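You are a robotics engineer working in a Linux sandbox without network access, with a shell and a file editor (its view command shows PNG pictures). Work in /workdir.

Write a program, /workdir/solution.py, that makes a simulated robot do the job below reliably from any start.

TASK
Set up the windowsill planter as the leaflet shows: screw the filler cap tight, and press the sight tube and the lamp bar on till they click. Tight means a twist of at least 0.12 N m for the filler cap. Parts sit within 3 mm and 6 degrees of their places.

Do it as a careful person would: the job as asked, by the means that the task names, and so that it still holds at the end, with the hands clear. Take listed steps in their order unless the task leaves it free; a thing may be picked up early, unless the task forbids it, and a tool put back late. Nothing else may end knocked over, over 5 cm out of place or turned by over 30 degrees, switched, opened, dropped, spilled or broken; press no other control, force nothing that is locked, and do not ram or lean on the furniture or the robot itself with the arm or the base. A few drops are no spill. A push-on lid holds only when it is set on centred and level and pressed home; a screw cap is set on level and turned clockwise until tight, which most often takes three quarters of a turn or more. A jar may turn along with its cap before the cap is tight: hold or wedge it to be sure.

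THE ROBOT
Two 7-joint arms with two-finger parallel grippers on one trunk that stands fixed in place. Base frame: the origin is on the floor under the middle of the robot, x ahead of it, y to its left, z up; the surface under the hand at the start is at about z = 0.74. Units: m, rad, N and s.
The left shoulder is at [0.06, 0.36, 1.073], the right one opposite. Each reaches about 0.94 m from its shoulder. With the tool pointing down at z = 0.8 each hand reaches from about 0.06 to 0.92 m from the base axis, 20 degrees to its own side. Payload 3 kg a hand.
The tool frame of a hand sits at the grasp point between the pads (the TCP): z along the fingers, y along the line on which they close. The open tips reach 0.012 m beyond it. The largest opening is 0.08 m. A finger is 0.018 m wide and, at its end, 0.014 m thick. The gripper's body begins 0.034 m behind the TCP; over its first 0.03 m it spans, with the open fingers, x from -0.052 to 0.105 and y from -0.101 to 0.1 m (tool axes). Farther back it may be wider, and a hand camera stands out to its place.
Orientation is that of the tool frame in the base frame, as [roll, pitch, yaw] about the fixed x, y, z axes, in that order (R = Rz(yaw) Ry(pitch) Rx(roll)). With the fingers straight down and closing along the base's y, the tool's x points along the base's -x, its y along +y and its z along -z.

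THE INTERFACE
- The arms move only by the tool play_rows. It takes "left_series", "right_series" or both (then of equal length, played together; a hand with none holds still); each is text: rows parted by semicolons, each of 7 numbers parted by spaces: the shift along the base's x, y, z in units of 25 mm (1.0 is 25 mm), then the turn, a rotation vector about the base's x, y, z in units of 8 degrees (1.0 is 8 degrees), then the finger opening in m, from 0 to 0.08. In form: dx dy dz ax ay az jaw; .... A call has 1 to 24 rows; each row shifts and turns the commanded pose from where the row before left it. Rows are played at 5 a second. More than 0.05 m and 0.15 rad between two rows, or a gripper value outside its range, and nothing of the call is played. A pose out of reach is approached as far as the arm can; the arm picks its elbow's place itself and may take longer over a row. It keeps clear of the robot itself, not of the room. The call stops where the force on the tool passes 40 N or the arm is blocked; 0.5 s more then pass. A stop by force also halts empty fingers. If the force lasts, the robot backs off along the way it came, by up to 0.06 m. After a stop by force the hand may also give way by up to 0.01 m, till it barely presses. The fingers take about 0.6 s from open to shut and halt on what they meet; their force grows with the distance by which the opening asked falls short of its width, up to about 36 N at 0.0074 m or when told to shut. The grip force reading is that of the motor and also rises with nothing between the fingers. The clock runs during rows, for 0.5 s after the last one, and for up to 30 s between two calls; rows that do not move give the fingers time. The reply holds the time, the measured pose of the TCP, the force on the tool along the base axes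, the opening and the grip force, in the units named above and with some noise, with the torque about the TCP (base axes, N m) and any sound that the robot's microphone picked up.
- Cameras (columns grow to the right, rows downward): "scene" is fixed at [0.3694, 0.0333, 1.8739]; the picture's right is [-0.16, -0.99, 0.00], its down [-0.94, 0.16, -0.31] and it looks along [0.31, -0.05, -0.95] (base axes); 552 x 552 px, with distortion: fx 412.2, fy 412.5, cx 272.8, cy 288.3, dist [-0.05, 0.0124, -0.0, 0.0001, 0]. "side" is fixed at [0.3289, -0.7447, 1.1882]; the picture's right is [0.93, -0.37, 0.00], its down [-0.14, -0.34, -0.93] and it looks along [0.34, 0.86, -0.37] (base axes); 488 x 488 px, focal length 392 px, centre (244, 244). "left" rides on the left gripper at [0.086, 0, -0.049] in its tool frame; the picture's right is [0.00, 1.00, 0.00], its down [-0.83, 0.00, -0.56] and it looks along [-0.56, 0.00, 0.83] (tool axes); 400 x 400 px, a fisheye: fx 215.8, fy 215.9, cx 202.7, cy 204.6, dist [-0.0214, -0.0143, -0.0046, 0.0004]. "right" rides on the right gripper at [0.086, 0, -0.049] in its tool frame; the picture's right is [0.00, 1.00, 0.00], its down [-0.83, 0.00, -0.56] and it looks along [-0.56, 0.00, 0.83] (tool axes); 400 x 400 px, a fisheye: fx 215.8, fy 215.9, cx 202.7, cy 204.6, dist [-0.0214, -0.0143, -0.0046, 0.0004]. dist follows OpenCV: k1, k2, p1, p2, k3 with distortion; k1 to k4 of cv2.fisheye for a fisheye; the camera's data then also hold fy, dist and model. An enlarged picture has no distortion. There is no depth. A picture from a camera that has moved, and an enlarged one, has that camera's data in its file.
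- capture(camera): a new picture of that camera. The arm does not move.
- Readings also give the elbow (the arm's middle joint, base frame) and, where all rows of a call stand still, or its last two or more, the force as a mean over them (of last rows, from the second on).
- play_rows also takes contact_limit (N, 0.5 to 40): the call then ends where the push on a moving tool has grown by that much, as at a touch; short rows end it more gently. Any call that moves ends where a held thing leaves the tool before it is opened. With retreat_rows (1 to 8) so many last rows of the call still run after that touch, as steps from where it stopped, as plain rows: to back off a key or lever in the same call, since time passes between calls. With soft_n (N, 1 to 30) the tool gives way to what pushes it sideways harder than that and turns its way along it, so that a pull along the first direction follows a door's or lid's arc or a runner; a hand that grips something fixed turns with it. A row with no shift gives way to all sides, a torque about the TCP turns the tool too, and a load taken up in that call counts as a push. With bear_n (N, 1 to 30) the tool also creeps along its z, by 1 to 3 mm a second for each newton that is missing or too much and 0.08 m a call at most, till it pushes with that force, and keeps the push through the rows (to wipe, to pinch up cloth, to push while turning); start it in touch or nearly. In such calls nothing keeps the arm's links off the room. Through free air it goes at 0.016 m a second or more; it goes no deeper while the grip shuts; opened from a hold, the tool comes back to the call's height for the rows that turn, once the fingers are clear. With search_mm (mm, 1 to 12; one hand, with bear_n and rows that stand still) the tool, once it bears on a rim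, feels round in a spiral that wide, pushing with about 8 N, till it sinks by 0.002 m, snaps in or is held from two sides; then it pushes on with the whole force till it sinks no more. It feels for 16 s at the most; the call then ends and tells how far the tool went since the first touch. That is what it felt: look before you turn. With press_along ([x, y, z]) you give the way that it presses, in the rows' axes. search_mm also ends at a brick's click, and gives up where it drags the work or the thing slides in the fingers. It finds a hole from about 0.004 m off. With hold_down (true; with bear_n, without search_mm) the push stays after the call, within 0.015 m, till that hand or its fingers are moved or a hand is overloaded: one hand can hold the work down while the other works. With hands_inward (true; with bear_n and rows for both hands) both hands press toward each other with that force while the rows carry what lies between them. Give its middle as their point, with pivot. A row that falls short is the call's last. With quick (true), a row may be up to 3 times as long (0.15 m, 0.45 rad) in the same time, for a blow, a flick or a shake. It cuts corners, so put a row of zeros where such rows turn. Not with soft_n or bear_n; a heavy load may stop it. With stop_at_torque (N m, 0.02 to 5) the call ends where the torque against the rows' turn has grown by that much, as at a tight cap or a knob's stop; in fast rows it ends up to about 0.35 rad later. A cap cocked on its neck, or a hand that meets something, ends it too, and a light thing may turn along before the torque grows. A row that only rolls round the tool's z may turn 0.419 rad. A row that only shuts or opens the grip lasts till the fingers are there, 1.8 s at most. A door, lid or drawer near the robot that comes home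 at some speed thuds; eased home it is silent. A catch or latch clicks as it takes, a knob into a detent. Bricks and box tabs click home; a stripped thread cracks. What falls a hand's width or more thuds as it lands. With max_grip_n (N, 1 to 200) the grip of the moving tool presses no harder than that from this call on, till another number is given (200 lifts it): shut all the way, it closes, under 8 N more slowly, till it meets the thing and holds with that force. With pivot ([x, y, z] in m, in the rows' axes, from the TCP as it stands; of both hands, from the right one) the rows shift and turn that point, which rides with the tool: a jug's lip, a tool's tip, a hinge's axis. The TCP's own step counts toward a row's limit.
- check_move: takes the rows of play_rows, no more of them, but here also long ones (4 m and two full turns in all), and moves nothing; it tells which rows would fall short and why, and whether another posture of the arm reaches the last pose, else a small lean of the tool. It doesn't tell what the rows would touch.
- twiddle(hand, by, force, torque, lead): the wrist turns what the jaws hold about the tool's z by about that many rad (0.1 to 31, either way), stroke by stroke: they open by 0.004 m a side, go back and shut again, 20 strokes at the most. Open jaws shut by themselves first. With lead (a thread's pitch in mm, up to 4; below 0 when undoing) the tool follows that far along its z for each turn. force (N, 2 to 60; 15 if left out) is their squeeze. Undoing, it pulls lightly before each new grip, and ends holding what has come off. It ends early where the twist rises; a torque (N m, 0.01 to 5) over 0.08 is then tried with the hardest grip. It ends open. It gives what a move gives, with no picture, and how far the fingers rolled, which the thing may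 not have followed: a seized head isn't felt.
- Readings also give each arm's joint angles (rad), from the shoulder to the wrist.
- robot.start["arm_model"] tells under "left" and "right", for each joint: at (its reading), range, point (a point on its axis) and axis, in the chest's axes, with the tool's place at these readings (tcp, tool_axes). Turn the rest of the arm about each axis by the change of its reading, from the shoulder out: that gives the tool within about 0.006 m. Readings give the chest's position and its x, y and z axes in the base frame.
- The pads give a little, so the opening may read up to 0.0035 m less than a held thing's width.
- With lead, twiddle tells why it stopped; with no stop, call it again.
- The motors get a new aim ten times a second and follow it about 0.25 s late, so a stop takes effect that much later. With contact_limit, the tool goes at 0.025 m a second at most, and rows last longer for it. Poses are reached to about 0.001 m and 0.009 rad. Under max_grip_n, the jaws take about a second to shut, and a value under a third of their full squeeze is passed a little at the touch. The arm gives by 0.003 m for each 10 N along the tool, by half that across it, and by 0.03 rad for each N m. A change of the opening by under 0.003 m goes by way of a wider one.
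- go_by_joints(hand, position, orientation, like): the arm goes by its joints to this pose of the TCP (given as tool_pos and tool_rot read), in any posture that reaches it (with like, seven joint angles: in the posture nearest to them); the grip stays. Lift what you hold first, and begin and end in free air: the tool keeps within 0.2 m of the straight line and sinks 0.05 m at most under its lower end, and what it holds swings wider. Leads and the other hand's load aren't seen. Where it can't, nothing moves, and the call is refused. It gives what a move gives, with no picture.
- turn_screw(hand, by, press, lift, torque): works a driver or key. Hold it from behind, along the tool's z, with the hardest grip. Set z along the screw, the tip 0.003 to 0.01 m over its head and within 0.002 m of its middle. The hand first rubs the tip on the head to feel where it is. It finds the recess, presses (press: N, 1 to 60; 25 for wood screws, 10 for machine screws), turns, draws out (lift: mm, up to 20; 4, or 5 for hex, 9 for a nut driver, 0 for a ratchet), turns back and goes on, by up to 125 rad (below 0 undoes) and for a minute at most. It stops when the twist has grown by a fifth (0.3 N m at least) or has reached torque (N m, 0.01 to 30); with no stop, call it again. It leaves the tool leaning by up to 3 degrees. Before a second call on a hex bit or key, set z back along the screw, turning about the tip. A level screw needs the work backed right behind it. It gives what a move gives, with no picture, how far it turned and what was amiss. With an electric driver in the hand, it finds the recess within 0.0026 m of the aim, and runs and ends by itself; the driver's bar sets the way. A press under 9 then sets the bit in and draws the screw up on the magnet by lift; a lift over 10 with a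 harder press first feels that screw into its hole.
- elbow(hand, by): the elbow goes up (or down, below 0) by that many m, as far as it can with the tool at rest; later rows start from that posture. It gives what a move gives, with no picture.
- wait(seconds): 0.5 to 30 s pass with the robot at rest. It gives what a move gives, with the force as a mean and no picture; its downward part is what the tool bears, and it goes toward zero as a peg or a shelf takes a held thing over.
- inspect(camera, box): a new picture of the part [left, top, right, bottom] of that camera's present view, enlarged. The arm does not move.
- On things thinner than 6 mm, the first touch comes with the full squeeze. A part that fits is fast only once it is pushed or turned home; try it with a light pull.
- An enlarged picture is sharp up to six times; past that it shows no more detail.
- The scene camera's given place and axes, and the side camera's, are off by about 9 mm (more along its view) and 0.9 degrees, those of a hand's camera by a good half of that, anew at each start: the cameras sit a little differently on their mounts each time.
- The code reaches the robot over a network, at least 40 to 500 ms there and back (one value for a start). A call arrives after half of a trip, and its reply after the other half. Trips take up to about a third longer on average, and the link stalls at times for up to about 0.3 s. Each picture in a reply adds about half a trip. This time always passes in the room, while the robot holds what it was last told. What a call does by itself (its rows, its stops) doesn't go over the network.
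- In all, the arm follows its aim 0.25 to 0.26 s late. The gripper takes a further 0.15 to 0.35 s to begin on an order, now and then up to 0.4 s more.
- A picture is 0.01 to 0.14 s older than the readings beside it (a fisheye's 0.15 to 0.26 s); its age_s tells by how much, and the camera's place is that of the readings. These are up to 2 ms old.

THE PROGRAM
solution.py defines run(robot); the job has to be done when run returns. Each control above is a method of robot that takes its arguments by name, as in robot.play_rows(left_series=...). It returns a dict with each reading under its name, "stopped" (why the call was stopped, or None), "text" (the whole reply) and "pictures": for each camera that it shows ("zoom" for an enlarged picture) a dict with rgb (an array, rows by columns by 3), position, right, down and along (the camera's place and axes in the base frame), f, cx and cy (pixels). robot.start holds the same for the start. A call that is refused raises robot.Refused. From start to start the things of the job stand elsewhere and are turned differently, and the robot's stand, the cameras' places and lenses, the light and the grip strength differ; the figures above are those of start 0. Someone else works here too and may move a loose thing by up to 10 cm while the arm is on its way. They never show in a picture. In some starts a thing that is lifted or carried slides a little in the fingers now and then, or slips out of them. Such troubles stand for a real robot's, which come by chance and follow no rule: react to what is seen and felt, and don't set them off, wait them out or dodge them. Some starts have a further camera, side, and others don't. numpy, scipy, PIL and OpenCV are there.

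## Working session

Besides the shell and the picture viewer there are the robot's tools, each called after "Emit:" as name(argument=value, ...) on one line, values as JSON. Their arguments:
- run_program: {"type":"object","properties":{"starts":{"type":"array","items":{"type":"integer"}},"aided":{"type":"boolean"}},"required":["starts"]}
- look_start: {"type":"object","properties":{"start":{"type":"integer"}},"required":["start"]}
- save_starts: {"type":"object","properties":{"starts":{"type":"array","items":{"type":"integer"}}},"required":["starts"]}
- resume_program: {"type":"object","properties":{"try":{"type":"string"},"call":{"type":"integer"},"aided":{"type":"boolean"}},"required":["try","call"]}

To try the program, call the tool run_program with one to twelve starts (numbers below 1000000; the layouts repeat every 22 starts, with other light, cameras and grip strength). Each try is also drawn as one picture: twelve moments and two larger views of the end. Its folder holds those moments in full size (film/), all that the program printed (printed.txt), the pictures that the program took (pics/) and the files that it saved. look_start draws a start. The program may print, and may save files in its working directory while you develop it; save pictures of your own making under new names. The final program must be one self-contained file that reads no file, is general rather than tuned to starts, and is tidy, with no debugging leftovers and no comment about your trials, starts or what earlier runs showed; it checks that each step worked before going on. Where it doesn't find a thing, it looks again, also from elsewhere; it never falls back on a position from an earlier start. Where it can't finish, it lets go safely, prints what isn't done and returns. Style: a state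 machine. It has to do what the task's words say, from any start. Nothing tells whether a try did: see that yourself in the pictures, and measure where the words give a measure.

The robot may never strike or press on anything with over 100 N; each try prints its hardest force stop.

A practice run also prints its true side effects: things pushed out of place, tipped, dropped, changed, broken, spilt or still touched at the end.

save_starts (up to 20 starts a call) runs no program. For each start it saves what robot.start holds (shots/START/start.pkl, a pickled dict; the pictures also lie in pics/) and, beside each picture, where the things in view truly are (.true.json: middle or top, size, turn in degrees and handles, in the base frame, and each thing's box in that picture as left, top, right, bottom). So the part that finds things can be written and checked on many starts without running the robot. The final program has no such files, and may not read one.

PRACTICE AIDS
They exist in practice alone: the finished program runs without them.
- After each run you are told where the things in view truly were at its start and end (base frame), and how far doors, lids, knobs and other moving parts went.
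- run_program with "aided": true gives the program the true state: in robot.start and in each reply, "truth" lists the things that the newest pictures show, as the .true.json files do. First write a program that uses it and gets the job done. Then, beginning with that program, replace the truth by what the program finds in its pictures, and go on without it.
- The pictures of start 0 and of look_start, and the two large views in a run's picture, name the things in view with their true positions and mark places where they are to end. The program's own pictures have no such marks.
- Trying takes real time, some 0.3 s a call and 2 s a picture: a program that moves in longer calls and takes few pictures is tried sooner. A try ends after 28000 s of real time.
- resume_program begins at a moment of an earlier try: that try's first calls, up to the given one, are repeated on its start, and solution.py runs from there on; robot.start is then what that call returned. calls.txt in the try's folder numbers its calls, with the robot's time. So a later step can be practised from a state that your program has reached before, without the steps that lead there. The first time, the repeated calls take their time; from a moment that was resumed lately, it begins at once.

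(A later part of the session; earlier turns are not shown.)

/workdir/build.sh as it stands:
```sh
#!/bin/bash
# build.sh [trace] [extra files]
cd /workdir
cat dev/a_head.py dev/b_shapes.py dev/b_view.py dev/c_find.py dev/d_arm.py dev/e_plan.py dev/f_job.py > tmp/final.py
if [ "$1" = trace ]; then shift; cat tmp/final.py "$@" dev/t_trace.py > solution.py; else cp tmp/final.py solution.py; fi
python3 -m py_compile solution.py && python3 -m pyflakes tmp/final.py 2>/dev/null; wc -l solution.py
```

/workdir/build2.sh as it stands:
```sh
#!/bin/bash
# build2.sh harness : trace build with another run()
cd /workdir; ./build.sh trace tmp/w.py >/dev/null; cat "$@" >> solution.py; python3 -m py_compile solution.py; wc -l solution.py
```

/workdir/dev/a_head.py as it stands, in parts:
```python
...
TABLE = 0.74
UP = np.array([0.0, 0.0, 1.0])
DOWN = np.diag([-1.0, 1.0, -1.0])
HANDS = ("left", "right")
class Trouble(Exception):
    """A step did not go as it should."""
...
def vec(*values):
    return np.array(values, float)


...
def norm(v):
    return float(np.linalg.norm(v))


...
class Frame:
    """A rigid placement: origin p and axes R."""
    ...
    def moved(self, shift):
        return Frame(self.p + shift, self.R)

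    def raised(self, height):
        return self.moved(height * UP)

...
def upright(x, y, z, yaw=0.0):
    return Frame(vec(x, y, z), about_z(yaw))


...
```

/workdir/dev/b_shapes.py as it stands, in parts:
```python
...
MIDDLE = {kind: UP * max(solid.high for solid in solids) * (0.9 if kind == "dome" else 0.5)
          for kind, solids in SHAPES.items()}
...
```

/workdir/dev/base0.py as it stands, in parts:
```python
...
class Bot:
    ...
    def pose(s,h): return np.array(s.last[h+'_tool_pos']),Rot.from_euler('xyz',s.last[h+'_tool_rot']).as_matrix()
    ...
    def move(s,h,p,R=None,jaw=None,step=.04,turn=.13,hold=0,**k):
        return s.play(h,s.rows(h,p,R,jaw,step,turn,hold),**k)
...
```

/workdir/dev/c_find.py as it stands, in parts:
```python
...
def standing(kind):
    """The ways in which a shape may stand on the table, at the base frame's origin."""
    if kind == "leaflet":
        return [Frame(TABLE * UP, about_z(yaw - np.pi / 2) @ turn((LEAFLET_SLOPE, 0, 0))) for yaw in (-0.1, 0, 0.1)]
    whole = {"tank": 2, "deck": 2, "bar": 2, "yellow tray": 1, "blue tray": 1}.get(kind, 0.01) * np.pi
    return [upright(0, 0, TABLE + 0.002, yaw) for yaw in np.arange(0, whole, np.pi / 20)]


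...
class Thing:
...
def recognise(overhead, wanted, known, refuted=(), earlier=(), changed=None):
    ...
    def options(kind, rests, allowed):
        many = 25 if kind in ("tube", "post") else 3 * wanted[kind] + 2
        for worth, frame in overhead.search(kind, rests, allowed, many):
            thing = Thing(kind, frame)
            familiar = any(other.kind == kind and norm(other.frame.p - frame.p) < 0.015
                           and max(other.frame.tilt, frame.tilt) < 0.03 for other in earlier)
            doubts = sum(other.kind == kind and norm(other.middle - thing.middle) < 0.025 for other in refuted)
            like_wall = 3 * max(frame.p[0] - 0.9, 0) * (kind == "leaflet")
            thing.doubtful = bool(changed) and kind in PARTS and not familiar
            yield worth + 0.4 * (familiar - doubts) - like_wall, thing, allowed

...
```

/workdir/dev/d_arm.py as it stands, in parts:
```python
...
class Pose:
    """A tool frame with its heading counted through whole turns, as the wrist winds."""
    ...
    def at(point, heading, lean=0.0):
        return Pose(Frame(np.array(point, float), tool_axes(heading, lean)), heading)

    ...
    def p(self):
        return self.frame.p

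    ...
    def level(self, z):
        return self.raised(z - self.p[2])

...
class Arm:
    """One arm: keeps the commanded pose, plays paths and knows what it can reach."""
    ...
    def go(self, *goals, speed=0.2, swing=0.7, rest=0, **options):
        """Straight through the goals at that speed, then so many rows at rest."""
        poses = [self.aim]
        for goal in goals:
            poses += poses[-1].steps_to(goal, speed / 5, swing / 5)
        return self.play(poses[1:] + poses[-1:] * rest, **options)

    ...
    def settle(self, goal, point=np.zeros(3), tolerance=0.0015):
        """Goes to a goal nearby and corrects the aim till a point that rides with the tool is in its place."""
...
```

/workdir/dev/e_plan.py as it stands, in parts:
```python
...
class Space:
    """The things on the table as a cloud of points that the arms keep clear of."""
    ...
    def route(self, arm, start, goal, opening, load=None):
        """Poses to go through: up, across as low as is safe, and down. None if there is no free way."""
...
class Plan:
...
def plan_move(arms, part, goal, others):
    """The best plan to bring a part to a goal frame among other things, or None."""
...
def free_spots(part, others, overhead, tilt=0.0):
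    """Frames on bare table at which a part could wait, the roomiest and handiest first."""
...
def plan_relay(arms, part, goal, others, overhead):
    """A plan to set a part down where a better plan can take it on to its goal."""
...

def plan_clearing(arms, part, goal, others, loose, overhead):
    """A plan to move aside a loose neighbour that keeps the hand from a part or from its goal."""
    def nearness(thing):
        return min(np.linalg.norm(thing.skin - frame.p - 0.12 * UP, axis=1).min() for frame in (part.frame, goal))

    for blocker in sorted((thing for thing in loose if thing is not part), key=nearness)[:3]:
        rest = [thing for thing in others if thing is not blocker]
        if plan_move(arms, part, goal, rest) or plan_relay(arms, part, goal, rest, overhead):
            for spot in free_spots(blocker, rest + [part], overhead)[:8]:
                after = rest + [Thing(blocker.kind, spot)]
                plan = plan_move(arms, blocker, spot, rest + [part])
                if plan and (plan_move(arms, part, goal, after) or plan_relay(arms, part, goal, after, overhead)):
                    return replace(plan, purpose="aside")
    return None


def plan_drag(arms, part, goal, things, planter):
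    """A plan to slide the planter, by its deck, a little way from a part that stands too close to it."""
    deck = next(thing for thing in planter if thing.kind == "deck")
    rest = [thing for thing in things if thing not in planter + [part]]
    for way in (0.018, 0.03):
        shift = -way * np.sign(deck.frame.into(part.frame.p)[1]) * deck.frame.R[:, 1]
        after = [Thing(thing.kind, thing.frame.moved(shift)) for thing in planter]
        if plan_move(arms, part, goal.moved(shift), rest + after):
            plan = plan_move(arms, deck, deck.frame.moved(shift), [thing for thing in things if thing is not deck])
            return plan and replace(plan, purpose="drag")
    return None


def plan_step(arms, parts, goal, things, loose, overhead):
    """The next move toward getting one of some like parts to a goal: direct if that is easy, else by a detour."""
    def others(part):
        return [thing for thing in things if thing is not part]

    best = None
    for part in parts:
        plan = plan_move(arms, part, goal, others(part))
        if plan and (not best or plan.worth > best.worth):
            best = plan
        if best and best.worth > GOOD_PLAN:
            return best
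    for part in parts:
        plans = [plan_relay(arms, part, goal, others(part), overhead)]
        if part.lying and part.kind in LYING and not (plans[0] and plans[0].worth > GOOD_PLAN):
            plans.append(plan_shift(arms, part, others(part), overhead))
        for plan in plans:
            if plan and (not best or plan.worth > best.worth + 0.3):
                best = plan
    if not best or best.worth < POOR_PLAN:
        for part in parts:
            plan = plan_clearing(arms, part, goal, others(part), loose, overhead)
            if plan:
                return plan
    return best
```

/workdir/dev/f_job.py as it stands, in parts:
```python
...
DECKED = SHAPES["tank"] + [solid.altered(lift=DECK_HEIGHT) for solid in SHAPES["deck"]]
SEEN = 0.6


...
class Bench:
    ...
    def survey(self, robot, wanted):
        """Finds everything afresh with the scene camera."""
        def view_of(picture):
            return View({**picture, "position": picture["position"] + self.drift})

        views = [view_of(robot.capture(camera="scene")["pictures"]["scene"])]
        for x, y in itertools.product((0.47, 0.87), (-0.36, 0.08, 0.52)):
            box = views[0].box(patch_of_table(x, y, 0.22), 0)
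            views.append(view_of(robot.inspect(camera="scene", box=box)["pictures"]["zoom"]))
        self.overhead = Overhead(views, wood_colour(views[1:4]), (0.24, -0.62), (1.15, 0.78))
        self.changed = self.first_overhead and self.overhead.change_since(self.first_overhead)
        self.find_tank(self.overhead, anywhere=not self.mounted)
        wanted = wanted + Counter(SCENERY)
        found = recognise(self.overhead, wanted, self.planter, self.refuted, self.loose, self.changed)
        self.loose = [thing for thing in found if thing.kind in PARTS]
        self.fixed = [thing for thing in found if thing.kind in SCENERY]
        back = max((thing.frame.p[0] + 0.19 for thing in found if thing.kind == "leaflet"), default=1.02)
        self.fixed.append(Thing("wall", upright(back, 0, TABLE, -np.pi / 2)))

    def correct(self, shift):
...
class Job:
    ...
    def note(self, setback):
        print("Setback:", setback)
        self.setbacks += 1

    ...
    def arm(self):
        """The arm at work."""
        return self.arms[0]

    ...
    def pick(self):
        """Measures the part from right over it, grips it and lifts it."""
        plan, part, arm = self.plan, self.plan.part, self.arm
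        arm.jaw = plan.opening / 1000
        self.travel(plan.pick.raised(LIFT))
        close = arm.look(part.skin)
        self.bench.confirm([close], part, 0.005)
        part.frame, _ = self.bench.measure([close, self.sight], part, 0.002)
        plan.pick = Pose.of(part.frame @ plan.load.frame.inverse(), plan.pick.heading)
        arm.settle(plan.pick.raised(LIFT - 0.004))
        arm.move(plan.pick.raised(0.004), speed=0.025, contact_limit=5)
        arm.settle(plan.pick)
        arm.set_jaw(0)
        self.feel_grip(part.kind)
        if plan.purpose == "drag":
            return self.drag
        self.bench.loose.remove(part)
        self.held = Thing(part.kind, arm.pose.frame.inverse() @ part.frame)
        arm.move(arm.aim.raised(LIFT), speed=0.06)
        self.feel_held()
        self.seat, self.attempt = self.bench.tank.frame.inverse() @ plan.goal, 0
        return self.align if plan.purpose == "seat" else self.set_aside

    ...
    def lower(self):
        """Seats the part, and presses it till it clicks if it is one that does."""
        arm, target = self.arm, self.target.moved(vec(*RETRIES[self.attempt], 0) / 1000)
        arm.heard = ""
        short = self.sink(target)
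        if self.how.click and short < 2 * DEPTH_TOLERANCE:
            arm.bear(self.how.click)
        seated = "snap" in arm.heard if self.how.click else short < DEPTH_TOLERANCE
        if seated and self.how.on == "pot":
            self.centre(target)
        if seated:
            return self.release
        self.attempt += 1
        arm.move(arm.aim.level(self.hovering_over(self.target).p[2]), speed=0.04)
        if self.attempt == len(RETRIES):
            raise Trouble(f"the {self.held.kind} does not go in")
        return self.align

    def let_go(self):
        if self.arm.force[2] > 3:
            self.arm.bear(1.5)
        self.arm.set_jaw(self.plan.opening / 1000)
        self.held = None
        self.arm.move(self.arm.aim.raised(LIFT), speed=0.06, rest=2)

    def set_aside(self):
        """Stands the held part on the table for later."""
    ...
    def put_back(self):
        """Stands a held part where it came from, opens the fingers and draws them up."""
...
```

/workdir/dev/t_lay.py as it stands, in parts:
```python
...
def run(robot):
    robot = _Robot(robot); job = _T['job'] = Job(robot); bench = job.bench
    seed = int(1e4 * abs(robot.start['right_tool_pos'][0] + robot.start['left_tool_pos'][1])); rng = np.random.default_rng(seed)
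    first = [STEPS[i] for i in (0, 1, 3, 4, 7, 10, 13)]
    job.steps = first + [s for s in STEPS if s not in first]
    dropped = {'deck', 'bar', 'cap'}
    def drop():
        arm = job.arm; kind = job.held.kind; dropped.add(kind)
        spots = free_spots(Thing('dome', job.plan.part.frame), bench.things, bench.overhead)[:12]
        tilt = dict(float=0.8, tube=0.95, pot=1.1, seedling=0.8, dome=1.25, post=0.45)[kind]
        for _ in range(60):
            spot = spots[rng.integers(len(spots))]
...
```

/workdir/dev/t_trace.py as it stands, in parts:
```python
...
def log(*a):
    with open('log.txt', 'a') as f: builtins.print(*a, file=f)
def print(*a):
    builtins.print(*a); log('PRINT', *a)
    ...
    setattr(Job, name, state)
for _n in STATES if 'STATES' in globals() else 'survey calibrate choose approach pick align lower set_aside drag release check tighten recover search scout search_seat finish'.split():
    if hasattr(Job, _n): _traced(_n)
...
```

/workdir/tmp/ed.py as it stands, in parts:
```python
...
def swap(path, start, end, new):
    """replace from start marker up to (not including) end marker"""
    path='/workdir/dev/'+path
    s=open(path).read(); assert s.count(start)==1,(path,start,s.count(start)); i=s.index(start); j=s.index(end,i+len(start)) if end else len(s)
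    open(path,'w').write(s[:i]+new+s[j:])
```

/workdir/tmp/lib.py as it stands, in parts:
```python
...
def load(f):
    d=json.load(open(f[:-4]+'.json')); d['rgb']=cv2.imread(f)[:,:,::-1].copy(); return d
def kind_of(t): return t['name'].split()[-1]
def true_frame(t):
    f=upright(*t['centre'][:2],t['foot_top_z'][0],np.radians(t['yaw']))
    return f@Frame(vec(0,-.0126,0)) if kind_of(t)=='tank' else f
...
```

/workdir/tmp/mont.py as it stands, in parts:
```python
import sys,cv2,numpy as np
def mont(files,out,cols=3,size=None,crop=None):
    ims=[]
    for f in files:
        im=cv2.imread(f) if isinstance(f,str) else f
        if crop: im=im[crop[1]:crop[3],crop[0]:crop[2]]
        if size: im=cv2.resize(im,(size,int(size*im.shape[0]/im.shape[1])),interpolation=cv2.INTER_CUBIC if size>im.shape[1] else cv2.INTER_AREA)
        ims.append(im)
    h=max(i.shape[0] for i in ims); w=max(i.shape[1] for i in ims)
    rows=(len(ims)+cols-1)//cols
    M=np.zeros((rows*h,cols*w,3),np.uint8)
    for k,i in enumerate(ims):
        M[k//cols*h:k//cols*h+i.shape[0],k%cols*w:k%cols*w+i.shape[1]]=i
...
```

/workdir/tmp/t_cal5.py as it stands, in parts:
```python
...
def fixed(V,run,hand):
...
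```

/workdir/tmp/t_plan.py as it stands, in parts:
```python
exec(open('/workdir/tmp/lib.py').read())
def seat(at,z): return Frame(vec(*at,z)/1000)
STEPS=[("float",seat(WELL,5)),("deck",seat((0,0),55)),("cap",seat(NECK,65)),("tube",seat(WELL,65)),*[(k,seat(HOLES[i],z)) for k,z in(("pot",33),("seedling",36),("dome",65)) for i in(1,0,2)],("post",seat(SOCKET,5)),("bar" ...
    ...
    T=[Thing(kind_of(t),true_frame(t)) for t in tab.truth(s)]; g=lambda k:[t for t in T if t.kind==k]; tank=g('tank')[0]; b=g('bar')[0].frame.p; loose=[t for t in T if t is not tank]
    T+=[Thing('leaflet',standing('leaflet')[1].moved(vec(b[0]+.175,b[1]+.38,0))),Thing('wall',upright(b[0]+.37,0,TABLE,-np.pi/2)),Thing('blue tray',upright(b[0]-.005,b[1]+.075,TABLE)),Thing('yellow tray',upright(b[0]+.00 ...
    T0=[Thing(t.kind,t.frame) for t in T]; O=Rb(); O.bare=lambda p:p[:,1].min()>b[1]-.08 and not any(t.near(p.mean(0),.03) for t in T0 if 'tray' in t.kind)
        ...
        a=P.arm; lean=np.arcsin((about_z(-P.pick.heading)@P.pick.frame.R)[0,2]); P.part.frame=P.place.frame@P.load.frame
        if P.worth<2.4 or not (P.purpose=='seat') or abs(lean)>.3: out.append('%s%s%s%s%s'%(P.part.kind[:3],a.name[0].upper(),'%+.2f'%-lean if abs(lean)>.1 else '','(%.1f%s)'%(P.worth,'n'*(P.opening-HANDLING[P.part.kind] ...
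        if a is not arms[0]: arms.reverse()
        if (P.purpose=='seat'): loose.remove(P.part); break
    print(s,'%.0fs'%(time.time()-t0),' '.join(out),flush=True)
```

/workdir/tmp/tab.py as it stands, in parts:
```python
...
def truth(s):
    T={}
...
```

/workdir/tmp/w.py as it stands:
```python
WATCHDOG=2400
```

```bash
cd /workdir; grep -h "sink short" runs/029_start92/log.txt | sed -n 4,8p; cat > tmp/e3.py <<'EOF'
import sys; sys.path.insert(0,'/workdir/tmp'); from ed import *
sub('f_job.py','''        back = max((thing.frame.p[0] + 0.19 for thing in found if thing.kind == "leaflet"), default=1.02)
        self.fixed.append(Thing("wall", upright(back, 0, TABLE, -np.pi / 2)))
''','''        leaflet = next((thing.frame.p for thing in found if thing.kind == "leaflet"), None)
        if leaflet is None:
            raise Trouble("the leaflet is not to be seen")
        self.fixed += [Thing("wall", upright(leaflet[0] + BACK_WALL, 0, TABLE, -np.pi / 2)),
                       Thing("wall", upright(0.6, leaflet[1] + SIDE_WALL, TABLE))]
''')
sub('f_job.py','''SEEN = 0.6
''','''BACK_WALL, SIDE_WALL = 0.19, 0.735      # how far the room's walls are behind the leaflet and to its left
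SEEN = 0.6                              # the share of a shape's outline that a picture has to show
''')
sub('f_job.py','''        arm.move(plan.pick.raised(0.004), speed=0.025, contact_limit=5)
        arm.settle(plan.pick)
''','''        arm.move(plan.pick.raised(0.004), speed=0.025, contact_limit=5)
        if part.lying and not arm.go(plan.pick.raised(-0.002), speed=0.012, contact_limit=3):
            plan.pick = plan.pick.level(arm.pose.p[2] + 0.002)      # the fingertips have met the table
        arm.settle(plan.pick)
''')
sub('f_job.py','''            raise Trouble(f"the {self.held.kind} does not go in")
        return self.align
''','''            raise Trouble(f"the {self.held.kind} does not go in")
        wrong_end = self.held.kind == "tube" and self.plan.part.lying and self.attempt > 1
        return self.lay_back if wrong_end else self.align

    def lay_back(self):
        """Lays down again a fallen tube that does not go on, so as to take it by its other end."""
        self.note("the tube does not go on with this end")
        self.put_back()
        self.bench.loose.append(Thing("tube", self.plan.part.frame @ Frame(2 * MIDDLE["tube"], DOWN)))
        return self.choose
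''')
swap('e_plan.py','def plan_clearing(','def plan_drag(','''def plan_clearing(arms, part, goal, others, loose, overhead, least):
    """A plan to move aside a loose neighbour, after which a plan for the part would have at least some worth."""
    def nearness(thing):
        return min(np.linalg.norm(thing.skin - frame.p - 0.12 * UP, axis=1).min() for frame in (part.frame, goal))

    def eased(things):
        direct = plan_move(arms, part, goal, things)
        plan = direct if direct and direct.worth > least else plan_relay(arms, part, goal, things, overhead)
        return plan and plan.worth > least

    for blocker in sorted((thing for thing in loose if thing is not part), key=nearness)[:3]:
        rest = [thing for thing in others if thing is not blocker]
        if eased(rest):
            for spot in free_spots(blocker, rest + [part], overhead)[:8]:
                plan = plan_move(arms, blocker, spot, rest + [part])
                if plan and eased(rest + [Thing(blocker.kind, spot)]):
                    return replace(plan, purpose="aside")
    return None


''')
sub('e_plan.py','''            plan = plan_clearing(arms, part, goal, others(part), loose, overhead)
''','''            plan = plan_clearing(arms, part, goal, others(part), loose, overhead, best.worth + 0.3 if best else -np.inf)
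''')
sub('t_trace.py','search scout search_seat finish','search scout search_seat finish lay_back')
sub('t_lay.py','''    first = [STEPS[i] for i in (0, 1, 3, 4, 7, 10, 13)]''','''    first = [STEPS[i] for i in (1, 4, 7, 10)]
    inner = plan_step
    globals()['plan_step'] = lambda arms, parts, *a: inner(arms, [p for p in parts if p.lying] or parts, *a)''')
EOF
python3 tmp/e3.py; sed -i "s/Thing('wall',upright(b\[0\]+.37,0,TABLE,-np.pi\/2)),/Thing('wall',upright(b[0]+.37,0,TABLE,-np.pi\/2)),Thing('wall',upright(.6,b[1]+.38+.72,TABLE)),/" tmp/t_plan.py; ./build.sh; awk 'length>120 {print FILENAME": "FNR": "length}' dev/[a-f]_*.py
cat > tmp/t_w2.py <<'EOF'
from lib import *
class Rb: pass
rb=Rb(); rb.start=pickle.load(open('shots/12/start.pkl','rb')); arm=Arm(rb,'left')
for y in (-0.03,-0.05,-0.07,-0.09):
    sp=Space([Thing('wall',upright(.6,y+SIDE_WALL,TABLE))])
    print(y,[bool(sp.route(arm,arm.home,Pose.at((0.5,0.1,0.95),h),80)) for h in (-2.5,-1.5,0,1.5,2.2)],[bool(sp.route(arm,Pose.at((0.5,0.1,0.95),h),arm.home,80)) for h in (-2.5,0,2.2)])
EOF
cd tmp; export OMP_NUM_THREADS=1; timeout 100 python3 t_w2.py; timeout 500 python3 t_plan.py 0 1 2 3 4 5 6 7 8 9 10 12 & timeout 550 python3 t_plan.py 11 13 14 15 16 17 18 19 20 21; wait
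```

```text
  sink short 20.4 try 0 off [-0.7 -0.1] F [ 0.3 -1.   1.2]
  sink short 20.8 try 1 off [ 0.7 -0.2] F [-0.2 -0.4  1.3]
  sink short 21.3 try 2 off [-0.7 -0.1] F [ 0.8 -0.1  2.2]
  sink short 21.4 try 3 off [0.4 0.3] F [-1.   0.3  0.6]
  sink short 21.3 try 4 off [-0.   0.1] F [-0.5  0.6  1.7]
1956 solution.py
-0.03 [True, True, True, False, False] [True, True, False]
-0.05 [True, True, True, False, False] [True, True, False]
-0.07 [True, True, True, False, False] [True, True, False]
-0.09 [True, True, True, False, False] [True, True, False]
0 10s capL+0.33(1.9) seeL+0.33(2.6) posR+0.17(2.7)>0.46,-0.20 domR-0.75(1.9) barR(3.0)>0.46,-0.00
11 12s capL+0.70(1.3) seeL+0.33(2.5) posR-0.50(2.7) barR+0.50(2.5)
1 4s posR-0.50(2.7) barR+0.33(2.6)
13 4s capL+0.33(2.3)
2 4s 
3 3s potL+0.33(2.8)
4 4s seeR+0.33(2.2)
5 4s 
6 4s potL+0.33(2.7) seeL+0.50(2.2) domR+0.33(2.6) posR-0.50(2.7) barR+0.50(2.5)
14 20s DRAG[-18.   0.   0.] capL+0.17(2.4) seeL(2.6)>0.46,0.05 domR+0.70(2.0) posR-0.50(2.7) barR+0.50(2.5)
7 4s 
15 9s capL+0.17(2.2) posR(3.1)>0.41,-0.35 seeR+0.33(2.7)
8 7s posR(2.9)>0.41,0.05 barR+0.33(2.5)
16 5s potL+0.70(1.9)>0.41,0.20
17 15s seeL+0.33(2.8)>0.46,0.30 capL+0.17(1.7) posR(2.8)>0.46,-0.30 domR-0.75(2.4) posR+0.33(2.8) barR+0.33(2.7)
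18 4s domR-0.50(2.6)
9 26s posR(2.9)>0.41,-0.30 seeR+0.88(1.7)
10 3s 
19 6s posR(2.9)>0.41,-0.15 domR-0.50(2.5)
12 4s potL+0.33(2.6)
20 9s seeL+0.33(2.6) domL-0.50(2.7) posR+0.17(2.7)>0.46,-0.20 domR-0.75(2.4) barR+0.50(2.1)
21 6s posR(3.1)>0.41,-0.30
```

```bash
cd /workdir; grep -h "  plan " runs/024_start55/log.txt | head -16 | cut -c1-120; cat > tmp/t_w3.py <<'EOF'
from lib import *
class Rb: pass
s=11
rb=Rb(); rb.start=pickle.load(open(f'shots/{s}/start.pkl','rb')); arms=[Arm(rb,h) for h in HANDS]; arm=arms[0]
print([bool(Space([]).route(arm,arm.home,Pose.at((0.5,0.1,0.95),h),80)) for h in (-2.5,-1.5,0,1.5,2.2)])
T=[Thing(kind_of(t),true_frame(t)) for t in tab.truth(s)]; g=lambda k:[t for t in T if t.kind==k]; tank=g('tank')[0]; b=g('bar')[0].frame.p; loose=[t for t in T if t.kind not in('tank','float','deck')]
T+=[Thing('leaflet',standing('leaflet')[1].moved(vec(b[0]+.175,b[1]+.38,0))),Thing('wall',upright(b[0]+.37,0,TABLE,-np.pi/2)),Thing('blue tray',upright(b[0]-.005,b[1]+.075,TABLE)),Thing('yellow tray',upright(b[0]+.005,b[1]+.74,TABLE))]
for st in STEPS[:2]: g(st.kind)[0].frame=tank.frame@st.frame
cap=g('cap')[0]; goal=tank.frame@STEPS[2].frame; np.set_printoptions(precision=3); print('tank',tank.frame.p,tank.frame.yaw,'cap',cap.frame.p,'goal',goal.p)
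near=lambda thing:min(np.linalg.norm(thing.skin - frame.p - 0.12 * UP, axis=1).min() for frame in (cap.frame, goal))
for bl in sorted([t for t in loose if t is not cap],key=near)[:8]:
    P=plan_move(arms,cap,goal,[t for t in T if t not in(cap,bl)]); print(bl.kind,bl.frame.p[:2],'%.3f'%near(bl),P and round(P.worth,2))
EOF
cd tmp; export OMP_NUM_THREADS=1; timeout 200 python3 t_w3.py
```

```text
  plan float left worth 3.15 at 0.817,0.201 h -0.17 lean -0.00 -> h -1.57 open 25 
  plan float left worth 3.15 at 0.814,0.201 h -0.17 lean -0.00 -> h -1.57 open 25 
  plan deck left worth 3.14 at 0.722,0.465 h 0.00 lean -0.00 -> h -1.57 open 26 
  plan deck left worth 3.14 at 0.717,0.463 h 0.00 lean -0.00 -> h -1.57 open 26 
  plan cap left worth 1.64 at 0.909,0.333 h -3.14 lean 0.50 -> h -1.92 open 49 
  plan cap left worth 0.89 at 0.904,0.331 h -3.14 lean 0.50 -> h -1.92 open 42 
  plan tube left worth 3.19 at 0.573,0.100 h -0.35 lean -0.00 -> h -0.21 open 44 
  plan tube left worth 3.19 at 0.571,0.097 h -0.35 lean -0.00 -> h -0.21 open 44 
  plan pot left worth 3.14 at 0.763,0.330 h 0.00 lean -0.00 -> h -0.38 open 60 
  plan pot left worth 3.14 at 0.765,0.329 h 0.00 lean -0.00 -> h -0.38 open 60 
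  plan pot left worth 2.95 at 0.563,0.219 h -0.35 lean 0.17 -> h -1.61 open 60 
  plan pot left worth 2.95 at 0.564,0.219 h -0.35 lean 0.17 -> h -1.61 open 60 
  plan pot left worth 3.17 at 0.443,0.296 h -0.17 lean -0.00 -> h -1.26 open 60 
  plan pot left worth 3.17 at 0.442,0.296 h -0.17 lean -0.00 -> h -1.26 open 60 
  plan seedling left worth 3.20 at 0.552,-0.067 h -0.70 lean -0.00 -> h -0.39 open 44 
  plan seedling left worth 3.20 at 0.552,-0.066 h -0.70 lean -0.00 -> h -0.39 open 44 
[True, True, True, False, False]
tank [0.694 0.085 0.74 ] -1.5707963267948966 cap [0.905 0.331 0.74 ] goal [ 0.687 -0.039  0.813]
pot [0.765 0.329] 0.139 1.34
seedling [ 0.551 -0.065] 0.175 1.34
dome [ 0.824 -0.05 ] 0.184 1.34
dome [ 0.72  -0.189] 0.193 1.34
dome [ 0.814 -0.164] 0.211 1.34
tube [0.571 0.098] 0.218 1.34
seedling [0.85  0.095] 0.232 1.34
post [ 0.837 -0.27 ] 0.265 1.34
```

```bash
cd /workdir; python3 - <<'EOF'
import re,glob,numpy as np,json,collections
# leaflet as surveyed (drift corrected) against the bar's true place
R=collections.defaultdict(list)
for d in sorted(glob.glob('runs/02[4-9]_*')):
    s=int(d.split('start')[1]); L=open(d+'/log.txt').read()
    T=json.load(open(f'shots/{s%22}/pics/000_scene.true.json'))['things']
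    mv=[[float(x) for x in m.split()] for m in re.findall(r'c_refresh    post .*? moved \[([^\]]*)\]',L)[:1]]
    lf=re.findall(r'leaf\(([-\d.]+),([-\d.]+)\)',L); dr=re.findall(r'drift \[([^\]]*)\]',L)
    if mv and dr: R[s%22].append((s,round(1000*float(lf[0][0])+float(dr[0].split()[0])),mv[0][:2]))
for k in sorted(R): print(k,R[k])
EOF
cd tmp; sed "s/vec(b\[0\]+.175,/vec(b[0]+.175-.007,/; s/if P.worth<2.4 or not (P.purpose=='seat') or abs(lean)>.3/if P.worth<1.7/; s/print(s,'%.0fs'%(time.time()-t0),/print(s,'leaf %.3f'%(b[0]+.175),/" t_plan.py > t_plan7.py; export OMP_NUM_THREADS=1; timeout 500 python3 t_plan7.py 0 1 2 3 4 5 6 7 8 9 10 12 & timeout 550 python3 t_plan7.py 11 13 14 15 16 17 18 19 20 21; wait
```

```text
0 [(66, 906, [-0.0, 7.0]), (66, 906, [-3.8, 5.7]), (88, 898, [2.3, -8.0])]
1 [(67, 845, [4.8, -1.4]), (67, 845, [4.8, -1.4]), (89, 845, [9.2, -5.0])]
2 [(68, 847, [-0.6, 2.8]), (90, 856, [-1.1, 0.7]), (68, 847, [-0.4, 3.0]), (2, 847, [6.7, 8.7])]
3 [(69, 848, [1.8, -0.1]), (69, 848, [1.5, 0.7]), (91, 848, [-1.9, 6.6]), (3, 846, [2.1, 2.3])]
4 [(92, 1014, [-6.7, 11.9]), (92, 854, [-6.6, 11.6])]
5 [(93, 865, [-12.9, 13.0]), (5, 843, [6.4, 16.0])]
6 [(72, 908, [-10.4, 2.3]), (72, 908, [-9.5, 2.5])]
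7 [(7, 854, [4.2, -4.2])]
8 [(74, 863, [-0.0, 7.4]), (74, 863, [1.3, 7.6])]
10 [(76, 847, [-2.4, -0.5]), (10, 855, [0.4, 1.0])]
12 [(78, 899, [6.6, -3.8])]
13 [(79, 859, [-2.3, 5.8]), (79, 858, [-3.7, 5.7])]
14 [(80, 946, [1.2, 3.2])]
16 [(82, 851, [-2.5, 0.2]), (82, 851, [-2.5, 0.0])]
17 [(83, 899, [-1.2, 8.6])]
18 [(84, 847, [4.9, 1.2]), (106, 841, [4.8, -1.0])]
19 [(85, 857, [3.1, 3.2]), (107, 859, [0.6, 4.4])]
20 [(86, 905, [0.5, 2.4])]
21 [(87, 848, [-2.8, 2.0])]
11 leaf 0.887 capL+0.70(1.1)
13 leaf 0.837 
0 leaf 0.887 DRAG[-17.96   1.26   0.  ]
1 leaf 0.837 
2 leaf 0.837 
3 leaf 0.837 
4 leaf 0.837 
14 leaf 0.937 DRAG[-18.   0.   0.]
5 leaf 0.828 
6 leaf 0.859 
15 leaf 0.837 
7 leaf 0.837 
16 leaf 0.837 
8 leaf 0.837 
9 leaf 0.837 seeR+0.88(1.7)
17 leaf 0.887 capL+0.17(1.7)
10 leaf 0.837 
18 leaf 0.837 
12 leaf 0.887 
19 leaf 0.837 
20 leaf 0.887 
21 leaf 0.837 
```

```bash
cd /workdir; python3 - <<'EOF'
import sys; sys.path.insert(0,'/workdir/tmp'); from ed import *
sub('c_find.py','like_wall = 3 * max(frame.p[0] - 0.9, 0) * (kind == "leaflet")','like_wall = 3 * max(frame.p[0] - 0.95, -0.05) * (kind == "leaflet")     # the wall behind it is as white')
EOF
echo "WATCHDOG=1700" > tmp/w.py; ./build2.sh dev/t_lay.py; rm -rf tmp/dev_030; cp -r dev tmp/dev_030
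```

```text
2104 solution.py
```

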